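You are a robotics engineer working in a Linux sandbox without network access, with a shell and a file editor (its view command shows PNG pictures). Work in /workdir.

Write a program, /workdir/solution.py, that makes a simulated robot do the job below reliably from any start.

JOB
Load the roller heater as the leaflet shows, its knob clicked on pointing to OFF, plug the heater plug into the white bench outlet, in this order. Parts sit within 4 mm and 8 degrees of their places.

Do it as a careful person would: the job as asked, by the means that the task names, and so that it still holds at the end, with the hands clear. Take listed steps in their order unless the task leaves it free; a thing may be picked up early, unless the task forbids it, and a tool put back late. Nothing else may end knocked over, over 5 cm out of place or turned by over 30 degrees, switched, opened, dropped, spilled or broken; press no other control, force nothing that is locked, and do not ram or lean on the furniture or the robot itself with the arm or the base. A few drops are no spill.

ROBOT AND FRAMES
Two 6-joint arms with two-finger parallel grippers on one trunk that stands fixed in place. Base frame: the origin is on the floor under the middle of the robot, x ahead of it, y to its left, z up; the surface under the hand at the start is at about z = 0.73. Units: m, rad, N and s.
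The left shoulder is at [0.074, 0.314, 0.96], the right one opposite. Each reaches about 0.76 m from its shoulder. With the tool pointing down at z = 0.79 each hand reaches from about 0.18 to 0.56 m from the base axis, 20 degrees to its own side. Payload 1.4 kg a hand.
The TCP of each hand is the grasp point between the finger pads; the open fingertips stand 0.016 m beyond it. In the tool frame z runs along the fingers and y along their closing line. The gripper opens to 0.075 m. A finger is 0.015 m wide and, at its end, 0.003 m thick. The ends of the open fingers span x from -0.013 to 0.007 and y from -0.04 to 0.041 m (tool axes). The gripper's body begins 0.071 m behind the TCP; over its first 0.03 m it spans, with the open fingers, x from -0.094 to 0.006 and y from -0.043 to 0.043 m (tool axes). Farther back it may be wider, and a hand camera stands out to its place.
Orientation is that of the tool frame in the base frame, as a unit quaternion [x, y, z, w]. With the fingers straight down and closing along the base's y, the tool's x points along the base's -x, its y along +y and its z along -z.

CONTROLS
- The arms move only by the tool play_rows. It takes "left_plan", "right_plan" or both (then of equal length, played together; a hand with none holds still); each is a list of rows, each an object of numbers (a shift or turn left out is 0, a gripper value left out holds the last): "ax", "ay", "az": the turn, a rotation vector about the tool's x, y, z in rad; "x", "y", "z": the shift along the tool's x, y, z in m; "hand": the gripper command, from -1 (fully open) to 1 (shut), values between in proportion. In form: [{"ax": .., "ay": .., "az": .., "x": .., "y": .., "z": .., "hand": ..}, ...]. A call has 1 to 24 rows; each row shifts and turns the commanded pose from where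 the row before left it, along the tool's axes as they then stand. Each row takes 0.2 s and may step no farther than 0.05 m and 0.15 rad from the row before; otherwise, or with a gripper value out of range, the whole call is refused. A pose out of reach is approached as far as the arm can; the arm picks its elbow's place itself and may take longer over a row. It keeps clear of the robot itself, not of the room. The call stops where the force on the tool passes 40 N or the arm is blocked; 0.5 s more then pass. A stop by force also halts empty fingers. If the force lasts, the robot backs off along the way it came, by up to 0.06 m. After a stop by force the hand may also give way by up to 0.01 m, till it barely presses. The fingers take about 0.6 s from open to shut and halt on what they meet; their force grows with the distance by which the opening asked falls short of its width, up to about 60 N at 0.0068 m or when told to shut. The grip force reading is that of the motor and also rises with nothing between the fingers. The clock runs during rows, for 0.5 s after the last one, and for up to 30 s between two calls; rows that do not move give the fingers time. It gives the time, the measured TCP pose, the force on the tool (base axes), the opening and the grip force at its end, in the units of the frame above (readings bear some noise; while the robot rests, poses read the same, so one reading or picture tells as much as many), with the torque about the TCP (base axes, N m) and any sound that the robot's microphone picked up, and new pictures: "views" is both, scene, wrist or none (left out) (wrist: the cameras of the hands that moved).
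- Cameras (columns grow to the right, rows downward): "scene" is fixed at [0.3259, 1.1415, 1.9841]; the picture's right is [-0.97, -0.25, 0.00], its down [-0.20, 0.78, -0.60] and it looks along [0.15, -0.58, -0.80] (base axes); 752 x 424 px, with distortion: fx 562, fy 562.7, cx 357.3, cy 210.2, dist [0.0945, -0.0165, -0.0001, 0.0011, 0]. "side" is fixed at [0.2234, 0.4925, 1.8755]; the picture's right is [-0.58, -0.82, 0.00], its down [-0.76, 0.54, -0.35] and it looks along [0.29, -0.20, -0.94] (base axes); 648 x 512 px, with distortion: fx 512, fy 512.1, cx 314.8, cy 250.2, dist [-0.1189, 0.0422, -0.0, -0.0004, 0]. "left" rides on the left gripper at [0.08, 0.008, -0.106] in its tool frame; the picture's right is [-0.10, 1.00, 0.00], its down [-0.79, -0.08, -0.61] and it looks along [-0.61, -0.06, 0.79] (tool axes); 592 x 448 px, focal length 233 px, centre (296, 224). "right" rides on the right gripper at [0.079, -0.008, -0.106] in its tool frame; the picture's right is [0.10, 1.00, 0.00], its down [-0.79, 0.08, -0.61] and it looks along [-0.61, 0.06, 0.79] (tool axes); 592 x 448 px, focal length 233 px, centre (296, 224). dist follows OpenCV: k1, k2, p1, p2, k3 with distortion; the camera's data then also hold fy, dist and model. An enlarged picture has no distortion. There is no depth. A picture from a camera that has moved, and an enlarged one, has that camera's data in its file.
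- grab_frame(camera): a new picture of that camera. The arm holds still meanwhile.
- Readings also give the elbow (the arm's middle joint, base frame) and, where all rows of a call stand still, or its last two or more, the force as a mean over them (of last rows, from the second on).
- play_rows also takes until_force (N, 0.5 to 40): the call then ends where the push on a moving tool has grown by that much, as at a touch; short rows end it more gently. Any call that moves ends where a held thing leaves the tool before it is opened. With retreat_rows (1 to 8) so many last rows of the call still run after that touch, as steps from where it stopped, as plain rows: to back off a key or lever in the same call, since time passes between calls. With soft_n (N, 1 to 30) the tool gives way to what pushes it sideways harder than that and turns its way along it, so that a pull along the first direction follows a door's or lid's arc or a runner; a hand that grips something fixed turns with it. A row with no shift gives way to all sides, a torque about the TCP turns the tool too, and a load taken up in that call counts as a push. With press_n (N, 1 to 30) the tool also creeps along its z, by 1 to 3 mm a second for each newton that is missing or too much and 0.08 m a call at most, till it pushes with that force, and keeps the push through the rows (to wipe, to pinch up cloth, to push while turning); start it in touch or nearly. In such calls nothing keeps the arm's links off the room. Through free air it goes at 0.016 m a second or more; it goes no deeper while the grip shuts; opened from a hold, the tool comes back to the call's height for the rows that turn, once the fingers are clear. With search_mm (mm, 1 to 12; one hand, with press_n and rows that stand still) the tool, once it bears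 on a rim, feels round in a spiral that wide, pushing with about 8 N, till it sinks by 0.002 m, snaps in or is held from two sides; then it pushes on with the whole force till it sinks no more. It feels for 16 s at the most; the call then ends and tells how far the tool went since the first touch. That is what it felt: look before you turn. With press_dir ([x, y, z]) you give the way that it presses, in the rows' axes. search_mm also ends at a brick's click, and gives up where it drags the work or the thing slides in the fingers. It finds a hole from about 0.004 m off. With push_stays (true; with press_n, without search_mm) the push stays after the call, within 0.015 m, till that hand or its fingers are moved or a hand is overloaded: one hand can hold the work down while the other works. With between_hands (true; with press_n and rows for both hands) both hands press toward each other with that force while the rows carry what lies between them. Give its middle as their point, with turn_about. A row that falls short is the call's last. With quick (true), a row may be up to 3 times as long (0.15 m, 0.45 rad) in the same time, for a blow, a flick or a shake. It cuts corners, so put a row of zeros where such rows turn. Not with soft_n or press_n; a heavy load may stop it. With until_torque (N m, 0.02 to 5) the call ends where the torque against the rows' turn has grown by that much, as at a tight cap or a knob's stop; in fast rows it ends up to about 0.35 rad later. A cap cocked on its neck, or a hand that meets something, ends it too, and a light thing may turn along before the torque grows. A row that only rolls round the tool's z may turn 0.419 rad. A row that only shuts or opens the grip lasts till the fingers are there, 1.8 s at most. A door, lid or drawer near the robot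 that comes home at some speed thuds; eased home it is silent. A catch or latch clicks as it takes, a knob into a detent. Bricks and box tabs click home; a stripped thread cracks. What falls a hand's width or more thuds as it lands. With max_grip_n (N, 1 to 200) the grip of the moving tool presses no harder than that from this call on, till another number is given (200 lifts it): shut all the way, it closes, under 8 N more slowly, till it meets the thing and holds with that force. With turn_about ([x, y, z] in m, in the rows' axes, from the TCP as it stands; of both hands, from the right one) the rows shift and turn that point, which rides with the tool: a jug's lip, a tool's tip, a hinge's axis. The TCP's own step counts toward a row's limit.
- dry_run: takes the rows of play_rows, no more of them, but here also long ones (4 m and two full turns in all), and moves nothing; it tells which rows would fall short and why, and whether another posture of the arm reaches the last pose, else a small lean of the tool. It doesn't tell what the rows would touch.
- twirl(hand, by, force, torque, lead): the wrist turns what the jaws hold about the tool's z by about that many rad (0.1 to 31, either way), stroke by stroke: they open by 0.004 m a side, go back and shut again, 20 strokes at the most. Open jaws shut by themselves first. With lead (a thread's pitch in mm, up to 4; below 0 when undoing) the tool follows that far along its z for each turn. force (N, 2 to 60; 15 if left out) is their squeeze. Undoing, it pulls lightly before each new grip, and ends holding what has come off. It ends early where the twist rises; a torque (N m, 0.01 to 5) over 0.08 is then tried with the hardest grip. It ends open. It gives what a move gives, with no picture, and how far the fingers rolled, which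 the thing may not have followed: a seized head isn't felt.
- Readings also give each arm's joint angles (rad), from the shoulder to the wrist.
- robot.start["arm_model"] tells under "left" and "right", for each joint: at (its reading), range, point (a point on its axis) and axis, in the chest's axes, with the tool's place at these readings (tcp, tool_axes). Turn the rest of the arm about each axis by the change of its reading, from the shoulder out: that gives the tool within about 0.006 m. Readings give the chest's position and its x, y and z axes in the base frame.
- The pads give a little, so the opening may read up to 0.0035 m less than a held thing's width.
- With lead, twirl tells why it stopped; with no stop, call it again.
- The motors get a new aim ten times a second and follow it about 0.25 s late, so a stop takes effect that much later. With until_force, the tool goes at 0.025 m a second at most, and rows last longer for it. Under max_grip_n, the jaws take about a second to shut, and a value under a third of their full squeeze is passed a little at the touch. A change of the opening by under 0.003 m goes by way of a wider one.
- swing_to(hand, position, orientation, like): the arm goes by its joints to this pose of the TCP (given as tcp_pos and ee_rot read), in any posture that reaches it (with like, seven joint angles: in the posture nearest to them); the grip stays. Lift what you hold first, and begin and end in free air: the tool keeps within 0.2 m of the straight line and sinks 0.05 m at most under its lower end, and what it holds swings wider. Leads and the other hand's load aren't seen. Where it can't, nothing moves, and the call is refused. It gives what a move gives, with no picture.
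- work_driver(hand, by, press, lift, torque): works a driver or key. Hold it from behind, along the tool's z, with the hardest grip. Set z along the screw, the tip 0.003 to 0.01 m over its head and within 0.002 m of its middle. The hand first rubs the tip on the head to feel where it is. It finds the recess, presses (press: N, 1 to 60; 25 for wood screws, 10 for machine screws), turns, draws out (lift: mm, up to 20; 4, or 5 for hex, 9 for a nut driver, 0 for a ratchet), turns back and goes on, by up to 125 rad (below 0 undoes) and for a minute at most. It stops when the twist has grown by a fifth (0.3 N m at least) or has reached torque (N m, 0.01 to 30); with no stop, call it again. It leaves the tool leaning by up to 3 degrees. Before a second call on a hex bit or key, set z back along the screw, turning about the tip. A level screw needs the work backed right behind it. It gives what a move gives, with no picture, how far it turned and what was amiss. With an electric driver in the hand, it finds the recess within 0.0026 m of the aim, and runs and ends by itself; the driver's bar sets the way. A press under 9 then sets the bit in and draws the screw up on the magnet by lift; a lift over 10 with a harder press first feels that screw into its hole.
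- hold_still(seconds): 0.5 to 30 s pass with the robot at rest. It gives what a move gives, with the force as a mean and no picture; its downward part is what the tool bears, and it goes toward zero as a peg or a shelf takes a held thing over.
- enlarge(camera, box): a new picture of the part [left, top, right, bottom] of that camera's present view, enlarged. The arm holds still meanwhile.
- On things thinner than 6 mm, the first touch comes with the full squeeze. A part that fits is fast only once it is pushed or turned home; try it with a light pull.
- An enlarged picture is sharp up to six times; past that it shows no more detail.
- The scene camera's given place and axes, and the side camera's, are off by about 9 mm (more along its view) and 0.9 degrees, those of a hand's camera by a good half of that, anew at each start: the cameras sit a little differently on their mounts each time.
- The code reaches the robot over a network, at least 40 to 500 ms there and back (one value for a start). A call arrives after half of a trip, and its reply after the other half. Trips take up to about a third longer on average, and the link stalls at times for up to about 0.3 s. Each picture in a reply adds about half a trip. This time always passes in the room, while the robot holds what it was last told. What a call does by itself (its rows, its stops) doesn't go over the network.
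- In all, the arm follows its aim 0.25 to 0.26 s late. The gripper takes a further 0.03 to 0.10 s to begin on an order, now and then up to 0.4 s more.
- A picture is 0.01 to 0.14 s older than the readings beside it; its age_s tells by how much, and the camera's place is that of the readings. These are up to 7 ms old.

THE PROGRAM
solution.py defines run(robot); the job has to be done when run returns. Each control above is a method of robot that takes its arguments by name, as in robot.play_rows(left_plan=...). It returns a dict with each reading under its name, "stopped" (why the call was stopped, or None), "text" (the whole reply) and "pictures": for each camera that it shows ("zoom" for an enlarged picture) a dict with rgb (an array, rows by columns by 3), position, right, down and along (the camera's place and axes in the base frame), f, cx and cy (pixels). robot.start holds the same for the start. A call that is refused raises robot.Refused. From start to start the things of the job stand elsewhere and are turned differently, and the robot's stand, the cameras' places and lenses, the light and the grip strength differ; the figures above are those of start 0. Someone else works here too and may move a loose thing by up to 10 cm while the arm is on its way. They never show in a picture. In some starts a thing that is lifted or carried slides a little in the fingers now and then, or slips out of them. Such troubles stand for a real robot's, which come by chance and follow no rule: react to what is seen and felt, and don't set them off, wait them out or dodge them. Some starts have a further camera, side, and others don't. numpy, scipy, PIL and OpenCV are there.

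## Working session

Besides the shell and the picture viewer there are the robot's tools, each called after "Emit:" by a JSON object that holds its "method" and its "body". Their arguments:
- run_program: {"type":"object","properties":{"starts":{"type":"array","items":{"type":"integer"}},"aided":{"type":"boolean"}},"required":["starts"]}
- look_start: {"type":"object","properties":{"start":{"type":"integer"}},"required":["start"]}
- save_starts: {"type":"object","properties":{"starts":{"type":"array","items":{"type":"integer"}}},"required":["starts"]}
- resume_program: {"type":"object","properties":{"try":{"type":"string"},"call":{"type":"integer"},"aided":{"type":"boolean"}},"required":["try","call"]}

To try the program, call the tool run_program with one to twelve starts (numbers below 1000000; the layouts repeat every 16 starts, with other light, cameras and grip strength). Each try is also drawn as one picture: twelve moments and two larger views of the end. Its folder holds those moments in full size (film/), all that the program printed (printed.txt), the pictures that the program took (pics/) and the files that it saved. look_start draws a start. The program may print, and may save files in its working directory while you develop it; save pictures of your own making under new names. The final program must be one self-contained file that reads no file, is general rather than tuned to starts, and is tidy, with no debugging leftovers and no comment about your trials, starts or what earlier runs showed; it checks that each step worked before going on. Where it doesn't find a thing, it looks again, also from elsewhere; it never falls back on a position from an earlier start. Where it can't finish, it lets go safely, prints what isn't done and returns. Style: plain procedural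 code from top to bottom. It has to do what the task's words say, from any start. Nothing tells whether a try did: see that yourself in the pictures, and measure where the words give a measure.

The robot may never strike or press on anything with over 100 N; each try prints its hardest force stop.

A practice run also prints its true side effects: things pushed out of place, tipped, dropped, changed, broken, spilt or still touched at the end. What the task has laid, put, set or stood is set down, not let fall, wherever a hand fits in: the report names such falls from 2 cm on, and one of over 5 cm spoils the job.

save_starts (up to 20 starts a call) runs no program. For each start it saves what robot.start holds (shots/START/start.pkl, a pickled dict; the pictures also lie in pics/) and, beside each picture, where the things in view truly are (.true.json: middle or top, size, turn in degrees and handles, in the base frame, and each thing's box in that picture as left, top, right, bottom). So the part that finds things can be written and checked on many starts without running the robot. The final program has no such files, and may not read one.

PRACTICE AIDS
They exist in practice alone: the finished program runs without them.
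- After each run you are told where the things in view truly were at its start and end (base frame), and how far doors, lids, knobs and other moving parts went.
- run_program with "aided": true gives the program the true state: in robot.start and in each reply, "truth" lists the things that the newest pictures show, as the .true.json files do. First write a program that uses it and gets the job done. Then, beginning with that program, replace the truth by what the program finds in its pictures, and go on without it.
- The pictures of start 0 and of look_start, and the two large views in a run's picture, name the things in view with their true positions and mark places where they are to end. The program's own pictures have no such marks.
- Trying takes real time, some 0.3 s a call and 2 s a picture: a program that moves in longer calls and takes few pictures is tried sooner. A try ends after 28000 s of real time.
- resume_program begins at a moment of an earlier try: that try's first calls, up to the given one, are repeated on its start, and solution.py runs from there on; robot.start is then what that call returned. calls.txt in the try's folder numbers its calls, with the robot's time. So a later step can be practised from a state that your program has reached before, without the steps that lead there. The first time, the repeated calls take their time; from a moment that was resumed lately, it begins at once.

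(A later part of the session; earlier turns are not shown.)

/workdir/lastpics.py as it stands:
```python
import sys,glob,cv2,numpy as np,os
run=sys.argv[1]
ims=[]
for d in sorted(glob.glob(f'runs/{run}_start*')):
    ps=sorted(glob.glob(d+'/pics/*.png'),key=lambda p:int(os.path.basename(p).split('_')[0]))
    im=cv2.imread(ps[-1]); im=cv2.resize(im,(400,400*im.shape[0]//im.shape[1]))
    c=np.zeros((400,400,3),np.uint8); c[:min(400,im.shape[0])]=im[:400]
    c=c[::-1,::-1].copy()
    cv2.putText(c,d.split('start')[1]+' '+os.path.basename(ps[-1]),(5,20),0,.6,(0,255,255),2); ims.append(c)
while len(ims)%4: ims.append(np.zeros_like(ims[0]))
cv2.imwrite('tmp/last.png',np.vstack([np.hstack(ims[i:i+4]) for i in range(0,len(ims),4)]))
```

```bash
cd /workdir && cat src/60_handle.py src/70_jobs.py
```

```text
# ---------------------------------------------------------------- taking and putting

GRIP_FORCE = 35
PRESSES = {"knob": (7, 9, 13, 9, 17), "plug": (6, 16, 18, 22, 26, 30)}
HOVER_Z = BENCH_Z + 0.1


def aligned(kind, pose, like):
    """Of a thing's symmetric poses, the one nearest to another."""
    poses = pose @ symmetries_of(kind)
    return poses[np.linalg.norm(change_to(poses, like), axis=1).argmin()]


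def hover_over(hand, tool, rise=0.045):
    return raised(hand, tool, max(tool[2, 3] + rise, HOVER_Z))


def approach(robot, hand, thing, goal):
    """Hover over a thing and see where exactly it is. Gives the grasp that serves for its goal, or None."""
    kind = thing["kind"]
    for _ in range(4):
        planned = thing["pose"]
        grasp = best_grasp(hand, thing, planned, goal)
        note("approach", hand, kind, planned[:3, 3] * 1e3, grasp["rating"], np.arccos(-grasp.get("tool", AXES)[2, 2]) / DEGREE)  #DBG
        if (np.isinf(grasp["rating"]) or not park(robot, other(hand))
                or not travel(robot, hand, hover_over(hand, grasp["tool"]), grasp["gap"])):
            break
        view = look(robot, hand)
        thing["quality"] = 0.0
        notice(view)
        pose, share = fit_on_bench(view, kind, thing["pose"], but=thing)
        if share < 0.7 or kind in ROWS:
            pose, share = best_fit([fit_on_bench(view, kind, thing["pose"], 0.007, thing, widely=True), (pose, share)])
        dump("hover", view=view, pose=pose, kind=kind)  #DBG
        note("hover", share, (pose - planned)[:3, 3] * 1e3)  #DBG
        there = share >= 0.6 if kind in ROWS else share >= 0.5 or confirmed(view, kind, pose, share)
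        if not (there and any(thing is known for known in WORLD["things"])):
            forget(thing)
            break
        pose, offset = aligned(kind, pose, planned), inverse(planned) @ grasp["tool"]
        thing["pose"] = grounded(kind, pose)
        if (np.linalg.norm((pose - planned)[:2, 3]) < 0.012
                and np.isfinite(rating(hand, (thing["pose"] @ offset)[None], grasp["gap"], obstacles(but=thing))[0])):
            return dict(grasp, tool=pose @ offset)
    return None


def take(robot, hand, thing, goal=None):
    """Pick a thing up so that it can be put at its goal. Tells whether the hand holds it."""
    grasp = approach(robot, hand, thing, goal)
    if grasp is None:
        return False
    tool, tight = grasp["tool"], grasp["gap"] - grasp["width"] < 0.01
    ready = settle(robot, hand, shifted(tool, 0.025 * UP), 0.001) if tight else move(robot, hand, hover_over(hand, tool, 0.03))
    if ready and settle(robot, hand, tool, 0.001 if tight else 0.002, too_high=0.0015):
        missed = carried(inverse(tool_of(hand)), tool[:3, 3]) * [1, 0, 1]
        held = grip(robot, hand, GRIP_FORCE)
        note("grip", held * 1e3, grasp["width"] * 1e3, change_to(tool_of(hand), tool) * 1e3)  #DBG
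        if abs(held - grasp["width"] + 0.001) < 0.004:
            thing.update(state="held", offset=shifted(inverse(grasp["hold"]), missed), width=held)
            ARMS[hand]["load"] = thing
            return True
        set_gap(robot, hand, grasp["gap"])
    move(robot, hand, hover_over(hand, tool))
    return False


def fit_in_hand(view, thing, offset, search=0.005, enough=0.75, loosely=False):
    spread = ([0.002, 0.001, 0.002, 0.01, 0.01, 0.01] if thing["kind"] == "cover" else
              [0.006, 0.004, 0.006, 0.15, 0.2, 0.15] if loosely else [0.004, 0.002, 0.004, 0.03, 0.08, 0.03])
    return fit_thing(view, thing["kind"], view["tool"] @ offset, spread, search, thing, view["tool"][:3, :3], enough)


def seek_in_hand(view, thing, loosely):
    """Fit the held thing from many guesses of how it may have swung or slid between the pads: a little, or loosely."""
    pinch, axis = pose_at((0, 0, 0.007)), thing["offset"][:3, 2]
    across = unit(np.cross(AXES[1], axis))
    changes = (combinations(np.arange(-3, 4) * 0.25, np.arange(-2, 3) * 0.2, (-0.016, -0.008, 0, 0.008)) if loosely
               else combinations(np.arange(-2, 3) * 0.15, [0], (-0.005, 0, 0.005)))
    guesses = [pinch @ pose_at(turn=swing * AXES[1]) @ pose_at(slide * axis, tilt * across) @ inverse(pinch) @ thing["offset"]
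               for swing, tilt, slide in zip(*changes)]
    fits = sorted((fit_in_hand(view, thing, guess, 0.005, 0, loosely) for guess in guesses), key=lambda fit: -fit[1])
    return best_fit(fit_in_hand(view, thing, inverse(view["tool"]) @ pose, 0.0025, 0, loosely) for pose, _ in fits[:6])


def look_at_load(robot, hand, radius=None, around=None):
    """See how the held thing sits in the fingers. Gives the picture, or None if the thing isn't there."""
    thing = ARMS[hand]["load"]
    if thing is None:
        return None
    if radius and around is None:
        around = middle_of(dict(thing, pose=tool_of(hand) @ thing["offset"]))
    view = look(robot, hand, around if radius else None, radius)
    pose, share = fit_in_hand(view, thing, thing["offset"])
    if share < 0.9 and thing["kind"] in ROWS:
        note("unsure", share)  #DBG
        pose, share = best_fit([(pose, share + 0.02), seek_in_hand(view, thing, False)])
    if share < 0.55 and thing["kind"] == "cover":
        note("cover unseen", share)  #DBG
        pose, share = view["tool"] @ thing["offset"], 0.55    # seen through itself; the fingers' gap tells that it is there
    elif share < (0.72 if thing["kind"] in ROWS else 0.55):
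        note("seek in hand", share)  #DBG
        whole = look(robot, hand) if radius else view
        sought, met = seek_in_hand(whole, thing, True)
        dump("seek", view=whole, pose=sought, kind=thing["kind"])  #DBG
        if met > max(share, 0.5) + 0.1:
            pose, share = best_fit([(pose, share), fit_in_hand(view, thing, inverse(whole["tool"]) @ sought, 0.003, 0)])
    dump("load", view=view, pose=pose, kind=thing["kind"])  #DBG
    note("load", share, change_to(inverse(view["tool"]) @ pose, thing["offset"]) * 1e3, ARMS[hand]["gap"] * 1e3)  #DBG
    if share < 0.5 or ARMS[hand]["load"] is None:
        return None
    thing.update(pose=pose, offset=inverse(view["tool"]) @ pose)
    return view


def heater_in(view):
    """The heater's pose as this picture shows it, in which the arm's errors of the moment cancel."""
    pose, share = fit_or_seek(view, heater_edges, WORLD["heater"], [0.003] * 3 + [0.005] * 3, 0.004, posts(), enough=0.65)
    note("heater", share, change_to(pose, WORLD["heater"]) * 1e3)  #DBG
    return pose if share > 0.35 else WORLD["heater"]


def tool_for(hand, goal):
    """The best tool pose that has the held thing at a goal, or None."""
    thing = ARMS[hand]["load"]
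    if thing is None:
        return None
    tools = goal @ symmetries_of(thing["kind"]) @ inverse(thing["offset"])
    rated = rating(hand, tools, min(ARMS[hand]["gap"] + LEAVING_SLACK, OPEN_GAP), obstacles(),
                   lift_for(thing["kind"], goal), least=-0.0015)
    note("tool_for", rated.max())  #DBG
    return tools[rated.argmax()] if np.isfinite(rated.max()) else None


def let_go(robot, hand, pose, slack=LEAVING_SLACK):
    """Open the fingers on the held thing, which then rests at this pose, and lift the hand off it."""
    arm = ARMS[hand]
    if arm["load"] is not None:
        arm["load"].update(pose=pose, state="loose", quality=0.0, missed=0)
        arm["load"] = None
    play(robot, hand, [arm["command"]] * 2, arm["gap"] + slack + 0.002)
    move(robot, hand, hover_over(hand, tool_of(hand)))


def set_down(robot, hand, spot, even_blind=False):
    """Put the held thing on a free spot of the bench. Tells whether it is there."""
    thing = ARMS[hand]["load"]
    tool, rise = tool_for(hand, spot), 0.04 if weight_in(hand) else 0.07
    if tool is None or not (travel(robot, hand, hover_over(hand, tool, rise)) and (look_at_load(robot, hand) or even_blind)):
        return False
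    tool = tool_for(hand, spot)
    if tool is None or not (travel(robot, hand, hover_over(hand, tool, rise))
                            and settle(robot, hand, shifted(tool, 0.01 * UP), 0.004)):
        return False
    spot = tool @ thing["offset"]
    move(robot, hand, shifted(tool, -0.003 * UP), 0.04)
    note("set down", change_to(tool_of(hand), tool) * 1e3, ARMS[hand]["force"])  #DBG
    let_go(robot, hand, pose_at((*spot[:2, 3], BENCH_Z), yaw_of(spot) * UP) if upright(spot) else spot)
    return True


def slide_down(robot, hand, tool, entry):
    """Lower the load to a pose. Tells whether it went in, rather than coming to rest on an edge."""
    for height in (entry - 0.014, -0.001):
        if height < 0 and weight_in(hand):    # the cover has room round the rollers, but little round the plate
            settle(robot, hand, shifted(tool, 0.009 * UP), 0.0007, 4)
        move(robot, hand, shifted(tool, height * UP), 0.05)
        note("lower", height, change_to(tool_of(hand), tool) * 1e3, ARMS[hand]["force"])  #DBG
        short = (tool_of(hand) - tool)[2, 3] - height
        if short > 0.009:
            return False
    if short > 0.003:
        move(robot, hand, shifted(tool, -(short + 0.001) * UP), 0.05)
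    return True


def pressing(hand, force):
    """The command that makes the soft joints press the load down where it is, as straight as the wrist allows."""
    bends = bends_at(hand, true_joints(hand, tool_of(hand)), ARMS[hand]["load"]["offset"])
    down = -force * bends[:, 2]
    sideways = np.linalg.solve(bends[3:5, :2], np.clip(down[3:5], -WRIST_BEND, WRIST_BEND) - down[3:5])
    return chain(hand, joints_for(hand, ARMS[hand]["read"]) + down + bends[:, :2] @ sideways)[0]


def bend_to(robot, hand, command, **options):
    """Take the command to a pose with all joints alike, so that the push keeps its direction."""
    start, goal = joints_for(hand, np.array([ARMS[hand]["command"], command]))
    steps = np.linspace(start, goal, 2 + int(np.abs(goal - start).sum() / 0.07))[1:]
    play(robot, hand, chain(hand, steps)[0], leash=1.0, **options)


def feel_in(robot, hand, tool, entry):
    """Dip the load toward a close fit, each time where that is likeliest to be, till it sinks in."""
    arm = ARMS[hand]
    shifts = np.transpose(combinations(*[np.arange(-0.003, 0.0031, 0.00025)] * 2, [0]))
    chances = np.exp(-0.5 * (shifts ** 2).sum(1) / 0.0011 ** 2)
    for attempt in range(14):
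        aim = shifted(tool, shifts[chances.argmax()] + (entry - 0.011) * UP)
        way = [shifted(aim, 0.018 * UP)[None], aim[None]]
        if follow(robot, hand, way[not attempt:], 0.04)["stopped"] or arm["load"] is None:
            break
        landed = (tool_of(hand) - tool)[:3, 3]
        note("feel", shifts[chances.argmax(), :2] * 1e3, change_to(tool_of(hand), tool) * 1e3, arm["force"])  #DBG
        if landed[2] < entry - 0.0025:
            return True
        arm["lag"][:2] += 0.5 * (shifts[chances.argmax()] - landed)[:2]
        chances *= 1 - 0.85 * np.exp(-0.5 * ((shifts - landed)[:, :2] ** 2).sum(1) / 0.0007 ** 2)
    return False


def click_in(robot, hand, tool, entry):
    """Feel the load into a close fit and press it down, ever harder, till it clicks. Tells whether it did."""
    arm = ARMS[hand]
    WORLD["clicked"] = False
    WORLD["aim"] = tool  #DBG
    dump("aim", tool=tool)  #DBG
    if not feel_in(robot, hand, tool, entry):
        return False
    for force in PRESSES[arm["load"]["kind"]]:
        if arm["load"] is None or WORLD["clicked"]:
            break
        if force < 10:
            bend_to(robot, hand, pressing(hand, force))
        else:
            bend_to(robot, hand, pressing(hand, force + 8), until_force=force)
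        note("pushed", force, change_to(tool_of(hand), tool) * 1e3, arm["force"])  #DBG
        bend_to(robot, hand, shifted(arm["read"], 0.001 * UP))
    return WORLD["clicked"]


def hides_peg(view, kind, goal):
    """Whether a roller's colour covers the place of its peg, without reaching out in front of its seat."""
    eye, radius = view["pose"][:3, 3], ROUND[kind][0]
    angles, heights = combinations(np.arctan2(*(eye - goal[:3, 3])[1::-1]) + np.linspace(-0.6, 0.6, 7), np.linspace(0.012, 0.046, 9))
    outward = np.c_[np.cos(angles), np.sin(angles), 0 * angles]
    face, front = goal[:3, 3] + radius * outward + np.outer(heights, UP), goal[:3, 3] + (radius + 0.008) * outward
    face = face[in_sight(view, face) & ~behind_posts(face, eye, peg_posts())]
    covered, spilt = (flat_colours(view, points, kind)[0].mean() if len(points) else 0 for points in (face, front))
    note("peg", len(face), covered, spilt)  #DBG
    return covered > 0.75 and spilt < 0.6


def put_on_heater(robot, hand, seat):
    """Lower the held thing onto its seat on the heater. Tells whether it sits there."""
    thing = ARMS[hand]["load"]
    kind, goal = thing["kind"], WORLD["heater"] @ seat
    above = lift_for(kind, goal) * UP
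    for _ in range(4):
        tool = tool_for(hand, goal)
        if tool is None or not travel(robot, hand, shifted(tool, above)):
            return False
        seat = inverse(WORLD["heater"]) @ aligned(kind, goal, tool @ thing["offset"])
        view = look_at_load(robot, hand, None if kind == "cover" else 0.08, goal[:3, 3] + above)
        if view is None:
            return False
        seen = heater_in(view) @ seat
        tool = seen @ inverse(thing["offset"])
        if not settle(robot, hand, shifted(tool, (ENTRY[kind] + 0.005) * UP)) or ARMS[hand]["load"] is None:
            continue
        if ((click_in if kind == "knob" else slide_down)(robot, hand, tool, ENTRY[kind])
                and (kind not in ROWS or hides_peg(look(robot, hand), kind, seen))):
            let_go(robot, hand, WORLD["heater"] @ seat, 0.012 if kind in ("knob", "cover") else LEAVING_SLACK)
            return sits(robot, hand, thing, seat)
        move(robot, hand, shifted(tool, above))
    return False


def sits(robot, hand, thing, seat):
    """Look whether a thing sits on its seat, if need be from other sides too, and if so mark it as placed."""
    kind = thing["kind"]
    middle, radius = middle_of(dict(thing, pose=WORLD["heater"] @ seat)), 0.3 if kind == "cover" else 0.09
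    for swing in (None, 25, -25):
        view = look(robot, hand, middle, radius) if swing is None else look_from(robot, hand, middle, swing, 40, 0.22, 0, radius)
        if view is None:
            continue
        goal = heater_in(view) @ seat
        pose, share = fit_thing(view, kind, goal, [0.002, 0.002, 0.004, 0.03, 0.03, 0.1], 0.004, thing)
        dump("sits", view=view, pose=pose, kind=kind)  #DBG
        note("sits", share, change_to(pose, goal) * 1e3)  #DBG
        miss = change_to(aligned(kind, pose, goal), goal)
        on_edge = kind == "cover" and miss[2] > 0.0013
        if (share > 0.5 and np.linalg.norm(miss[:3]) < 0.0032 and np.linalg.norm(miss[3:]) < 6 * DEGREE and not on_edge
                and (kind not in ROWS or hides_peg(view, kind, goal))):
            thing["state"] = "placed"
            return True
        if share > 0.5:
            thing["pose"] = pose
    return False


# ---------------------------------------------------------------- loading the heater

RELAY_COST = 1.5


def free_spots(thing, hand, resting):
    """Poses in which a thing rests so, well inside the bench and with room round it; the handiest come first."""
    kind = thing["kind"]
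    near = (0.42, thing["pose"][1, 3] if kind == "cover" else 0.3 if hand == "left" else 0.05)
    turns = (np.arange(-90, 90, 15) if kind == "cover" else [0] if upright(resting) and kind != "knob"
             else np.arange(0, 360, 45))
    front = WORLD["edge"] + (0.115 if kind == "cover" else 0.09)
    x, y, turn = combinations(np.arange(front, -0.03, 0.02), np.arange(-0.42, 0.37, 0.02), turns)
    places = WORLD["heater"] @ tool_pose(np.c_[x, y, 0 * x], turn * DEGREE, np.pi)
    blocks = [(*found[:6], 2.0) for found in obstacles(but=thing)]
    room = clearance(shifted(places @ resting, UP), points_of(kind), blocks)
    order = np.argsort(np.linalg.norm(places[:, :2, 3] - near, axis=1) - 8 * room)
    spots = []
    for place in places[order[room[order] > 0.015]]:
        if len(spots) < 6 * len(turns) and all(np.linalg.norm(place - spot) > 0.05 for spot in spots):
            spots.append(place)
    return [place @ resting for place in spots]


def onward_rating(thing, spot, goal):
    """How well a thing can be taken on from a spot; one that lies there has to be stood up first."""
    if thing["kind"] == "plug":
        return plug_lifter(thing, spot)[0]
    standing = pose_at((*middle_of(dict(thing, pose=spot))[:2], BENCH_Z))
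    return best_grasp("left", thing, spot, goal if upright(spot) else standing)["rating"]


def best_relay(thing, goal):
    """The rating, hand and spot for moving a thing to where it can be taken on to its goal."""
    best, start = (-np.inf, None, None), thing["pose"]
    tables = {hand: takings(hand, thing, start, all_grasps(thing["kind"], start)) for hand in ARMS}
    for resting in resting_poses(thing["kind"])[:2 if upright(start) else 3]:
        for hand, table in tables.items():
            for spot in free_spots(thing, hand, resting) if len(table["rating"]) else []:
                score = best_of(hand, thing, table, spot)["rating"]
                if score > best[0] + 0.3:
                    best = max(best, (min(score, onward_rating(thing, spot, goal)), hand, spot), key=lambda option: option[0])
                if best[0] > min(table["rating"].max() - 1, -2):
                    break
        if best[0] > -8:
            break
    return best


def relay(robot, thing, goal, direct=-np.inf):
    """Move a thing to a handier spot, if that beats this rating of the direct way. Tells whether that was tried."""
    score, hand, spot = best_relay(thing, goal)
    note("relay", score, hand, None if spot is None else (spot[:3, 3], spot[:3, 2]))  #DBG
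    if score - RELAY_COST <= direct:
        return False
    if take(robot, hand, thing, spot) and not set_down(robot, hand, spot):
        put_away(robot, hand)
    return True


def put_away(robot, hand):
    """Set down whatever the hand holds on a free spot, at worst just as it is held. Tells whether the hand is empty."""
    thing = ARMS[hand]["load"]
    if thing is None:
        return True
    as_held = tool_of(hand) @ thing["offset"]
    as_held = shifted(as_held, -np.r_[middle_of(dict(thing, pose=as_held))[:2],
                                      carried(as_held, points_of(thing["kind"]))[:, 2].min()])
    tries = 3
    for resting in resting_poses(thing["kind"]) + [as_held]:
        for spot in free_spots(thing, hand, resting):
            if tries and tool_for(hand, spot) is not None:
                tries -= 1
                set_down(robot, hand, spot, even_blind=not tries or resting is as_held)
    return ARMS[hand]["load"] is None


def hands_free_and_found(robot, kind):
    """Empty the hands and look again for what has been lost. Tells whether a thing of this kind is at hand."""
    if not all([put_away(robot, hand) for hand in ARMS]):
        return False
    if WORLD["lost"] is not None or not things_of(kind, "loose"):
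        search(robot)
    return bool(things_of(kind, "loose"))


def fetch_from_behind(robot):
    """Bring forward the rollers that would be hard to reach over the loaded heater."""
    loaded = [block(WORLD["heater"], PLATE_X - 0.01, PLATE_Y - 0.008, 0, BENCH_Z + SEAT_Z["large"] + ROUND["large"][1])]
    for thing in [thing for kind in ROWS for thing in things_of(kind, "loose")]:
        if carried(inverse(WORLD["heater"]), thing["pose"][:3, 3])[0] > 0:
            WORLD["unexplored"] = loaded
            score = max(best_grasp(hand, thing, thing["pose"])["rating"] for hand in ARMS)
            WORLD["unexplored"] = []
            note("behind", thing["kind"], thing["pose"][:3, 3], score)  #DBG
            if score < -2 and hands_free_and_found(robot, thing["kind"]):
                relay(robot, thing, WORLD["heater"] @ pose_at((ROWS[thing["kind"]]["x"], 0, SEAT_Z[thing["kind"]])))


def load_part(robot, kind, x, y):
    """Bring a thing of this kind to its seat on the heater. Tells whether that worked."""
    seat = pose_at((x, y, SEAT_Z[kind]))
    goal = WORLD["heater"] @ seat
    for attempt in range(16):
        if not hands_free_and_found(robot, kind):
            return False
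        loose = sorted(things_of(kind, "loose"), key=lambda thing: np.linalg.norm(middle_of(thing)[:2] - (0.4, 0.3)))
        loose = [thing for thing in loose if np.linalg.norm((thing["pose"] - goal)[:2, 3]) < 0.02] or loose
        score, thing = -np.inf, loose[0]
        for candidate in loose:
            score, thing = max((score, thing), (best_grasp("left", candidate, candidate["pose"], goal)["rating"], candidate),
                               key=lambda option: option[0])
            if score > -2:
                break
        note("load_part", kind, score)  #DBG
        direct = -np.inf if attempt % 4 == 3 or kind == "knob" and not upright(thing["pose"]) else score
        if direct < -2.5 and relay(robot, thing, goal, direct):
            continue
        if take(robot, "left", thing, goal) and put_on_heater(robot, "left", seat):
            return True
    return False
```

```bash
cd /workdir && python lastpics.py 047 && python -c "
import cv2
im=cv2.imread('tmp/last.png'); cv2.imwrite('tmp/last.png',cv2.resize(im,None,fx=.75,fy=.75,interpolation=cv2.INTER_AREA))" && cat src/35_move.py src/45_survey.py
```

```text
# ---------------------------------------------------------------- moving

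OPEN_GAP = 0.075
SWING_PLAY = 0.0018    # backlash of the first joint, which no weight takes up
EVERYWHERE = (0.6, 0.3, 0, 0.5, 0.9, 0)    # the ground plan of an obstacle that covers all within reach
UNEXPLORED = [(*EVERYWHERE, BENCH_Z + 0.105)]    # as high as anything on the bench


def take_readings(reply):
    heard = reply["text"].partition("heard:")[2].partition("\n")[0]
    if "snap" in heard or "pop" in heard:
        WORLD["clicked"] = heard.rfind("snap") > heard.rfind("pop")
    for hand, arm in ARMS.items():
        arm["raw"] = pose_at(reply[hand + "_tcp_pos"], Rotation.from_quat(reply[hand + "_ee_rot"]).as_rotvec())
        joints = joints_for(hand, arm["raw"])
        arm["swing"] = np.clip(arm.get("swing", joints[0]), joints[0] - SWING_PLAY, joints[0] + SWING_PLAY)
        arm["read"] = chain(hand, np.r_[arm["swing"], joints[1:]])[0]
        arm["joints"] = reply[hand + "_joint angles"]
        arm["gap"] = reply[hand + "_finger_gap"]
        arm["force"] = np.array(reply[hand + "_wrist_force"])
        slipped = f"({hand} hand): the held thing left the tool" in (reply.get("stopped") or "")
        if arm["load"] is not None and (slipped or arm["gap"] < arm["load"]["width"] - 0.008):
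            note("lost", hand, arm["load"]["kind"], arm["gap"], tool_of(hand)[:3, 3])  #DBG
            note_fall(hand)


def begin(start):
    WORLD.clear()
    WORLD.update(heater=pose_at((1, 0, BENCH_Z)), things=[], unexplored=UNEXPLORED, lost=None, clicked=False)
    for hand in SHOULDER:
        ARMS[hand] = {"errors": USUAL_ERRORS, "fingertips": [], "sightings": [], "lag": np.zeros(6), "load": None,
                      "unsure": False, "bench colour": np.array([90.0, 130.0, 120.0])}
    take_readings(start)
    for hand, arm in ARMS.items():
        picture = start["pictures"][hand]
        arm["mount"] = inverse(arm["raw"]) @ given_pose(picture)
        arm["picture size"], arm["f"] = picture["rgb"].shape[1::-1], picture["f"]
        arm["command"] = arm["read"]


def play(robot, hand, commands, gap=None, leash=0.025, **options):
    """Take the commanded pose through these poses, one a row, as long as the arm follows. Gives the last reply."""
    arm = ARMS[hand]
    for first in range(0, len(commands), 24):
        rows = []
        for command in commands[first:first + 24]:
            step = inverse(arm["command"]) @ command
            values = np.r_[step[:3, 3], Rotation.from_matrix(step[:3, :3]).as_rotvec()]
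            rows.append(dict(zip(("x", "y", "z", "ax", "ay", "az"), values.tolist())))
            arm["command"] = command
        if gap is not None:
            rows[0]["hand"] = float(np.clip(1 - 2 * gap / OPEN_GAP, -1, 1))
        reply = robot.play_rows(**{hand + "_plan": rows}, **options)
        take_readings(reply)
        if reply["stopped"] or "out of reach" in reply["text"]:
            arm.update(command=arm["read"], lag=np.zeros(6), unsure=True)
            note("resync", hand, reply["stopped"], arm["force"])  #DBG
            break
        if np.linalg.norm((arm["read"] - arm["command"])[:3, 3]) > leash + 0.012 * weight_in(hand):
            arm["unsure"] = True
            note("astray", hand, change_to(arm["read"], arm["command"]) * 1e3, arm["force"])  #DBG
            break
    return reply


def follow(robot, hand, stretches, speed=0.2, gap=None, **options):
    """Follow stretches of true tool poses, easing into and out of each. Gives the last reply."""
    arm = ARMS[hand]
    commands = [arm["command"]]
    for stretch in stretches:
        aims = [nudged(pose, arm["lag"]) for pose in command_for(hand, stretch)]
        poses = np.array([commands[-1]] + aims)
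        changes = change_to(poses[1:], poses[:-1])
        lengths = np.max([np.linalg.norm(changes[:, :3], axis=1), np.linalg.norm(changes[:, 3:], axis=1) / 3.2,
                          np.abs(np.diff(joints_for(hand, poses), axis=0)).max(1) / 5], 0)
        marks = np.r_[0, np.cumsum(lengths + 1e-9)]
        count = int(np.ceil(1.45 * marks[-1] / (0.2 * speed)))
        time = np.arange(1, count + 1) / count
        for mark in marks[-1] * (0.25 * time + 0.75 * np.sin(time * np.pi / 2) ** 2) * (1 - 1e-9):
            k = min(np.searchsorted(marks, mark), len(changes)) - 1
            commands.append(nudged(poses[k], changes[k] * (mark - marks[k]) / (marks[k + 1] - marks[k])))
    return play(robot, hand, commands[1:] + commands[-1:], gap, **options)


def move(robot, hand, goal, speed=0.12, gap=None, **options):
    """Go straight to a true pose. Tells whether nothing stopped the move."""
    return not follow(robot, hand, [goal[None]], speed, gap, **options)["stopped"]


def settle(robot, hand, goal, tolerance=0.0008, tries=3, back=UP, too_high=0.003):
    """Come down to rest at a pose in spite of the joints' friction, by coming in anew with a corrected aim."""
    if not move(robot, hand, goal, 0.08):
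        return False
    for attempt in range(tries + 1):
        miss = change_to(goal, tool_of(hand))
        note("settle", hand, attempt, miss * 1e3)  #DBG
        there = np.linalg.norm(miss[:2]) < tolerance and -too_high < miss[2] < max(tolerance, 0.003)
        if there or attempt == tries or np.linalg.norm(miss[:3]) > 0.016:
            break
        ARMS[hand]["lag"] = ARMS[hand]["lag"] + miss * [0.9, 0.9, 0.7, 0.7, 0.7, 0.7]
        if follow(robot, hand, [shifted(goal, 0.011 * back)[None], goal[None]], 0.06)["stopped"]:
            return False
    return np.linalg.norm(miss[:3]) < 0.006


def set_gap(robot, hand, gap):
    play(robot, hand, [ARMS[hand]["command"]], gap)


def grip(robot, hand, force):
    """Shut the fingers and give the width that they hold."""
    play(robot, hand, [ARMS[hand]["command"]] * 2, 0.0, max_grip_n=force)
    return ARMS[hand]["gap"]


# ---------------------------------------------------------------- keeping clear of things
# An obstacle is an upright block with round corners: x, y, yaw, half length, half width, corner radius, top.

def hand_points(hand, gap):
    """Points on the surface of the hand and its camera, in the tool's frame."""
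    heights, backs, thicknesses = np.array(FINGER[::-1]).T
    points = []
    for z in (0.016, 0.009, 0.001, -0.009, -0.02, -0.032, -0.045, -0.058):
        back, thick = np.interp(z, heights, backs), np.interp(z, heights, thicknesses)
        points += [(x, sign * (gap / 2 + y), z) for x in np.linspace(back, 0.006, 2 + int((0.006 - back) / 0.014))
                   for y in (0, thick) for sign in (-1, 1)]
    for z, wide in ((-0.068, max(gap / 2 + 0.028, 0.044)), (-0.09, 0.044)):
        points += [(x, y, z) for x in (-0.094, 0.007) for y in np.linspace(-wide, wide, 9)]
        points += [(x, y, z) for x in np.linspace(-0.08, -0.008, 5) for y in (-wide, wide)]
    points += [(x, y, -0.068) for x in np.linspace(-0.074, -0.013, 4) for y in np.linspace(-0.03, 0.03, 4)]
    points += [(0.03 * np.cos(a) - TOOL_SIDE, 0.03 * np.sin(a), z) for a in np.arange(8) * np.pi / 4
               for z in (-0.12, -0.16, -0.2)]
    mount = ARMS[hand]["mount"]
    camera = carried(mount, np.transpose(combinations((-0.011, 0, 0.011), (-0.011, 0.011), (-0.022, 0))))
    rod = np.linspace((-0.01, 0, -0.125), camera.mean(0), 9)
    return np.vstack([points, camera, rod + (0, 0, 0.005)])


def distances(points, obstacles):
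    """For each point, how far it is from the nearest obstacle or the bench; below zero inside one."""
    points = np.asarray(points, np.float32)
    result = points[..., 2] - BENCH_Z
    low, high = points.reshape(-1, 3).min(0), points.reshape(-1, 3).max(0)
    for x, y, yaw, length, width, radius, top in np.asarray(obstacles).tolist():
        size = length + width + radius + 0.03
        if top < low[2] - 0.03 or not (low[0] - size < x < high[0] + size and low[1] - size < y < high[1] + size):
            continue
        near = points[..., 2] < top + 0.03
        dx, dy, dz = (points[near] - np.float32([x, y, top])).T
        a = np.abs(dx * np.cos(yaw) + dy * np.sin(yaw)) - length
        b = np.abs(dy * np.cos(yaw) - dx * np.sin(yaw)) - width
        side = np.hypot(np.maximum(a, 0), np.maximum(b, 0)) + np.minimum(np.maximum(a, b), 0) - radius
        away = np.hypot(np.maximum(side, 0), np.maximum(dz, 0)) + np.minimum(np.maximum(side, dz), 0)
        result[near] = np.minimum(result[near], away)
    return np.minimum(result, 0.03)


def clearance(poses, points, obstacles):
    return distances(carried(poses, points), obstacles).min(-1)


def block(pose, length, width, radius, top, centre=(0, 0)):
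    return (*carried(pose, (*centre, 0))[:2], yaw_of(pose), length, width, radius, top)


def heater_blocks():
    heater = WORLD["heater"]
    body = block(heater, BODY_X - 0.015, (BODY_Y[1] - BODY_Y[0]) / 2 - 0.015, 0.015, heater[2, 3] + BODY_Z,
                 (0, sum(BODY_Y) / 2))
    return [body, block(heater, PLATE_X, PLATE_Y, 0, heater[2, 3] + PLATE_Z)] + [
        block(heater, 0, 0, ROWS[kind]["peg"], heater[2, 3] + PEG_TOP, (x, y)) for kind, x, y in PEGS]


def known_obstacles(but=None):
    """The heater, the leaflet behind it and all things that are not in a hand, but this one."""
    found = heater_blocks() + [block(WORLD["heater"], *LEAFLET)]
    for thing in WORLD["things"]:
        if thing is not but and thing["state"] != "held":
            found += blocks_of(thing)
    return found


def obstacles(but=None):
    return known_obstacles(but) + WORLD["unexplored"]


def raised(hand, pose, level):
    """The pose lifted to a level, and drawn in toward the shoulder as far as that takes."""
    inward = unit((SHOULDER[hand] - pose[:3, 3]) * [1, 1, 0])
    if level <= pose[2, 3]:
        return pose
    trials = np.array([shifted(pose, (level - pose[2, 3]) * UP + draw * inward) for draw in np.arange(0, 0.1, 0.004)])
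    return trials[(joint_room(hand, trials) > min(joint_room(hand, pose), 0) - 1e-6).argmax()]


def anything_moved():
    """Someone may have moved a loose thing to anywhere, so the whole bench counts as covered with the tallest."""
    heights = [ROUND[thing["kind"]][1] for thing in WORLD["things"] if thing["kind"] in ROUND and thing["state"] == "loose"]
    return [(*EVERYWHERE, BENCH_Z + max(heights + [0.015]) - 0.007)]


def kept_low(arcs, clear):
    """From arcs one above the other, the highest of them clear all along: a way that rises only where it has to."""
    needs = len(arcs) - np.cumprod(clear[::-1], 0).sum(0)
    places = np.arange(len(needs))
    return arcs[(needs - np.maximum(np.abs(places[:, None] - places) - 1, 0)).max(1), places]


def way_between(hand, start, goal, gap):
    """Stretches up, over and down that keep the hand and its load clear of everything, or None."""
    load = ARMS[hand]["load"]
    points = np.vstack([hand_points(hand, gap)] + ([] if load is None else [carried(load["offset"], points_of(load["kind"]))]))
    blocks, least_room = obstacles() + anything_moved(), min(joint_room(hand, start), 0) - 0.06
    count = 6 + int(np.abs(joints_for(hand, goal) - joints_for(hand, start)).max() / 0.04)
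    for needed in (0.029, 0.02, 0.01)[not weight_in(hand):]:
        arcs, clear = [], []
        for level in np.arange(min(start[2, 3], goal[2, 3]), max(start[2, 3], goal[2, 3]) + 0.2, 0.01):
            ends = joints_for(hand, np.array([raised(hand, start, level), raised(hand, goal, level)]))
            arcs.append(chain(hand, np.linspace(*ends, count))[0])
            clear.append((joint_room(hand, arcs[-1]) > least_room) & (clearance(arcs[-1], points, blocks) >= needed))
            if clear[-1].all():
                arc = arcs[-1] if load is None else kept_low(np.array(arcs), np.array(clear))
                up, down = (abs((one - two)[2, 3]) > 0.002 for one, two in ((arc[0], start), (arc[-1], goal)))
                return [arc[:1]] * int(up) + [arc[1:]] + [goal[None]] * int(down)
    return None


def drawn_in(hand, pose):
    return shifted(pose, 0.1 * unit((SHOULDER[hand] - pose[:3, 3]) * [1, 1, 0]) + 0.03 * UP)


def way_to(hand, goal, gap):
    """A clear way from here to a goal, if need be by way of poses nearer to the robot, or None."""
    start = tool_of(hand)
    back, ahead = drawn_in(hand, start), drawn_in(hand, goal)
    for stops in ([], [ahead], [back], [back, ahead], [rest_pose(hand)], [back, rest_pose(hand), ahead]):
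        legs = [way_between(hand, *ends, gap) for ends in zip([start] + stops, stops + [goal])]
        if all(legs):
            return sum(legs, [])
    return None


def travel(robot, hand, goal, gap=None):
    """Go to a true pose by a clear way, gently with a load, and anew if a row falls short. Tells whether it got there."""
    arm = ARMS[hand]
    for _ in range(4):
        way = way_to(hand, goal, max(arm["gap"], gap or 0))
        if way is None:
            note("no way", hand, goal[:3, 3])  #DBG
            return False
        arm["lag"] = np.zeros(6)
        reply = follow(robot, hand, way, 0.2 if arm["load"] is None else 0.12, gap)
        if reply["stopped"]:
            return False
        if np.linalg.norm((tool_of(hand) - goal)[:3, 3]) < 0.04:
            if arm["unsure"]:
                renew_command(robot, hand, command_for(hand, goal))
            return np.linalg.norm((tool_of(hand) - goal)[:3, 3]) < 0.02
        if "out of reach" not in reply["text"]:
            break
    return False


def renew_command(robot, hand, command):
    """In free air, set the commanded pose outright, since stops and pressing have moved it by an unknown bit."""
    arm = ARMS[hand]
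    note("renew", change_to(arm["read"], command) * 1e3)  #DBG
    try:
        take_readings(robot.swing_to(hand=hand, position=command[:3, 3].tolist(), like=list(arm["joints"]),
                                     orientation=Rotation.from_matrix(command[:3, :3]).as_quat().tolist()))
    except robot.Refused:
        note("refused")  #DBG
        return
    note("renewed", change_to(arm["read"], command) * 1e3)  #DBG
    arm.update(command=command, unsure=False)


def rest_pose(hand):
    side = 1 if hand == "left" else -1
    return tool_pose((0.25, 0.52 * side, 0.98), 0.5 * side, 0.0)


def park(robot, hand):
    return np.linalg.norm((rest_pose(hand) - tool_of(hand))[:3, 3]) < 0.03 or travel(robot, hand, rest_pose(hand))


def other(hand):
    return "right" if hand == "left" else "left"


def viewpoint(hand, target, swing, slant, distance, roll=0.0):
    """A tool pose in reach whose camera sees the target above the fingers, by slant off straight down.

    Swing turns the line of sight away from the one that leads out from the shoulder.
    """
    heading = azimuth(hand, target) + swing
    for more in np.arange(0, 50, 4) * DEGREE:
        sight = tool_pose((0, 0, 0), heading, slant + max(more - 12 * DEGREE, 0))[:3, 2]
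        pose = tool_pose((0, 0, 0), heading, slant + more - 18 * DEGREE, roll)
        for extra in (0, 0.03, 0.06):
            trial = shifted(pose, target - (distance + extra) * sight - carried(pose, ARMS[hand]["mount"][:3, 3]))
            if joint_room(hand, trial) > 0.04 and clearance(trial, hand_points(hand, OPEN_GAP), obstacles()) > 0.022:
                return trial
    return None


def look_from(robot, hand, target, swing, slant, distance, roll=0.0, radius=None):
    """Take the hand to a viewpoint and give its picture, or None."""
    pose = viewpoint(hand, np.asarray(target, float), swing * DEGREE, slant * DEGREE, distance, roll * DEGREE)
    if pose is None or not park(robot, other(hand)) or not travel(robot, hand, pose):
        return None
    return look(robot, hand, target if radius else None, radius)


def calibrate_fingers(robot, hand):
    """Find the fingertips against the wall, which tells how the camera sits on its mount."""
    side = 1 if hand == "left" else -1
    for heading, pitch in ((-15, 70), (0, 62), (-35, 75), (25, 66), (0, 85)):
        goal = tool_pose((0.48, 0.2 * side, 1.05), heading * side * DEGREE, pitch * DEGREE)
        if travel(robot, hand, goal, OPEN_GAP):
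            tips = fingertips_in(look(robot, hand, tool_of(hand)[:3, 3], 0.06), ARMS[hand]["gap"])
            if tips is not None:
                ARMS[hand]["fingertips"].append(tips)
                adjust_calibration(2)
                return True
    return False


def find_heater(robot):
    """Look over the bench with the left hand till the heater is found."""
    for x, y, slant in ((0.55, 0.3, 30), (0.55, 0.1, 35), (0.55, 0.5, 35), (0.65, 0.3, 45), (0.4, 0.3, 20)):
        view = look_from(robot, "left", (x, y, BENCH_Z), 0, slant, 0.38)
        rough = None if view is None else heater_roughly(view)
        if rough is not None:
            WORLD["heater"] = rough
            if sight_heater(view, coarse=True):
                adjust_calibration()
                return True
    return False


def calibrate_arm(robot, hand, looks, needed):
    """Look at the heater from several sides and solve for the arm's errors. Gives the pictures."""
    views, unused = [], []
    sightings = ARMS[hand]["sightings"]
    for swing, slant, distance, roll in looks:
        if len(sightings) >= needed:
            break
        middle = carried(WORLD["heater"], (0, -0.03, PLATE_Z))
        view = look_from(robot, hand, middle, swing, slant, distance, roll, 0.14 if hand == "right" else None)
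        if view is None:
            continue
        views.append(view)
        if not (len(sightings) >= 3 and sight_heater(view) or sight_heater(view, coarse=True)):
            unused.append(view)
            continue
        adjust_calibration(2)
        unused = [old for old in unused if not sight_heater(recalibrated(old), coarse=True)]
    adjust_calibration(2)
    return views


HEATER_LOOKS = {"left": [(25, 30, 0.3, 0), (50, 35, 0.26, -10), (20, 55, 0.24, 25), (0, 25, 0.22, 0),
                         (-20, 55, 0.24, -25), (-50, 35, 0.26, 10), (-20, 35, 0.42, -20), (0, 65, 0.3, 0),
                         (30, 45, 0.34, 15), (-30, 45, 0.3, 0), (0, 40, 0.28, 20)],
                "right": [(0, 45, 0.42, 0), (25, 50, 0.36, 10), (0, 62, 0.32, 30), (-25, 55, 0.36, -15),
                          (10, 70, 0.42, 0), (-12, 48, 0.38, 15), (15, 58, 0.34, -20), (0, 52, 0.3, 0)]}
BENCH_LOOKS = {"left": [(0.68, 0.7, 48, 0.26), (0.46, 0.66, 15, 0.33), (0.46, 0.45, 15, 0.3), (0.34, 0.33, 8, 0.3),
                        (0.8, 0.33, 55, 0.24), (0.79, 0.08, 55, 0.24), (0.38, 0.08, 10, 0.33)],
               "right": [(0.33, 0.02, 10, 0.33), (0.66, -0.02, 45, 0.26), (0.7, -0.22, 45, 0.26), (0.42, -0.22, 8, 0.33)]}


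def bench_edge(views):
    """Where the green bench ends in front of the heater, along the heater's x."""
    grid = level_grid((-0.4, -0.4), (-BODY_X, 0.4), 0, 0.005)
    green, seen = np.sum([flat_colours(view, carried(WORLD["heater"], grid), "bench", "seen") for view in views], (0, 3))
    return grid[(green > 0.4 * seen + 20).argmax(), 0, 0]


def survey(robot):
    """Calibrate both arms and find everything on the bench. Tells whether that worked."""
    if not (park(robot, "left") and calibrate_fingers(robot, "right") and park(robot, "right")
            and calibrate_fingers(robot, "left") and find_heater(robot)):
        return False
    views = []
    for hand in ARMS:
        views += calibrate_arm(robot, hand, HEATER_LOOKS[hand], 9 if hand == "left" else 5)
        views += [look_from(robot, hand, (x, y, BENCH_Z + 0.03), 0, slant, distance)
                  for x, y, slant, distance in BENCH_LOOKS[hand]]
    views = [recalibrated(view) for view in views if view is not None]
    for view in views:
        notice(view)
    dump("survey", views=views)  #DBG
    if min(len(arm["sightings"]) for arm in ARMS.values()) < 3:
        return False
    WORLD.update(lost=None, edge=bench_edge(views))
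    note("edge", WORLD["edge"])  #DBG
    search(robot)
    dump("world")  #DBG
    return True


def views_of_ends(thing):
    """Hands and tool poses from which an end of a round thing is in sight, the plainest first."""
    middle, axis, found = middle_of(thing), thing["pose"][:3, 2], []
    for hand in ARMS:
        for swing, slant in zip(*combinations((-60, -30, 0, 30, 60), (20, 45))):
            tool = viewpoint(hand, middle, swing * DEGREE, slant * DEGREE, 0.2)
            if tool is not None:
                eye = carried(tool, ARMS[hand]["mount"][:3, 3])
                square = unit(eye - middle) @ axis
                end = middle + np.sign(square) * ROUND[thing["kind"]][1] / 2 * axis
                if abs(square) > 0.4 and distances(np.linspace(end, eye, 40), known_obstacles()).min() > 0.003:
                    found.append((abs(square) - 3 * np.linalg.norm(eye - middle), hand, tool))
    return [option[1:] for option in sorted(found, key=lambda option: -option[0])]


def examine(robot, kind, pose):
    """Look closer at what may be a fallen thing, and at an end of it. If it is one, list it with its top the right way."""
    thing = {"kind": kind, "pose": pose, "state": "loose", "quality": 0.0, "missed": 0}
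    for attempt in range(3):
        for hand, tool in views_of_ends(thing)[attempt:attempt + 1]:
            if not (park(robot, other(hand)) and travel(robot, hand, tool)):
                continue
            view = look(robot, hand, middle_of(thing), 0.1)
            notice(view)
            pose, share = fallen(view, kind)
            if kind not in missing() or pose is None:
                return
            pose = pose if (view["pose"] - pose)[:3, 3] @ pose[:3, 2] > 0 else pose @ turned_over(kind)
            dump("examine", view=view, pose=pose, kind=kind)  #DBG
            note("examine", kind, hand, share, pose[:3, 3], pose[:3, 2], shows_top(view, kind, pose))  #DBG
            if share < 0.6:
                continue
            thing["pose"] = grounded(kind, pose)
            if unit(view["pose"][:3, 3] - carried(pose, ROUND[kind][1] * UP)) @ pose[:3, 2] > 0.25:
                turn = pose_at(turn=pointer_yaw(view, pose)[0] * UP) if kind == "knob" else pose_at()
                thing["pose"] = thing["pose"] @ (turn if shows_top(view, kind, pose) else turned_over(kind))
                WORLD["things"].append(thing)
                return


def search(robot):
    """Look for what is missing: first near where it was lost, then all over the bench from several sides."""
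    near = WORLD["lost"]
    looks = [(hand, (x, y), swing, slant + more, distance) for swing, more in ((25, 5), (-25, 5), (0, -8))
             for hand in ARMS for x, y, slant, distance in BENCH_LOOKS[hand][::-1]]
    if near is not None:
        hand = "left" if near[1] > -0.05 else "right"
        looks = [(hand, near[:2], swing, 25, 0.28) for swing in (0, 40, -40)] + looks
    for hand, place, swing, slant, distance in looks:
        if not missing():
            break
        note("search", missing(), hand, place, swing)  #DBG
        WORLD["unexplored"] = UNEXPLORED
        view = look_from(robot, hand, (*place, BENCH_Z + 0.03), swing, slant, distance)
        if view is None:
            continue
        notice(view)
        dump("search", view=view)  #DBG
        for kind in ROUND:
            pose, share = fallen(view, kind) if kind in missing() else (None, 0)
            if share > 0.4:
                examine(robot, kind, pose)
    WORLD.update(unexplored=[], lost=None)
    return not missing()
```

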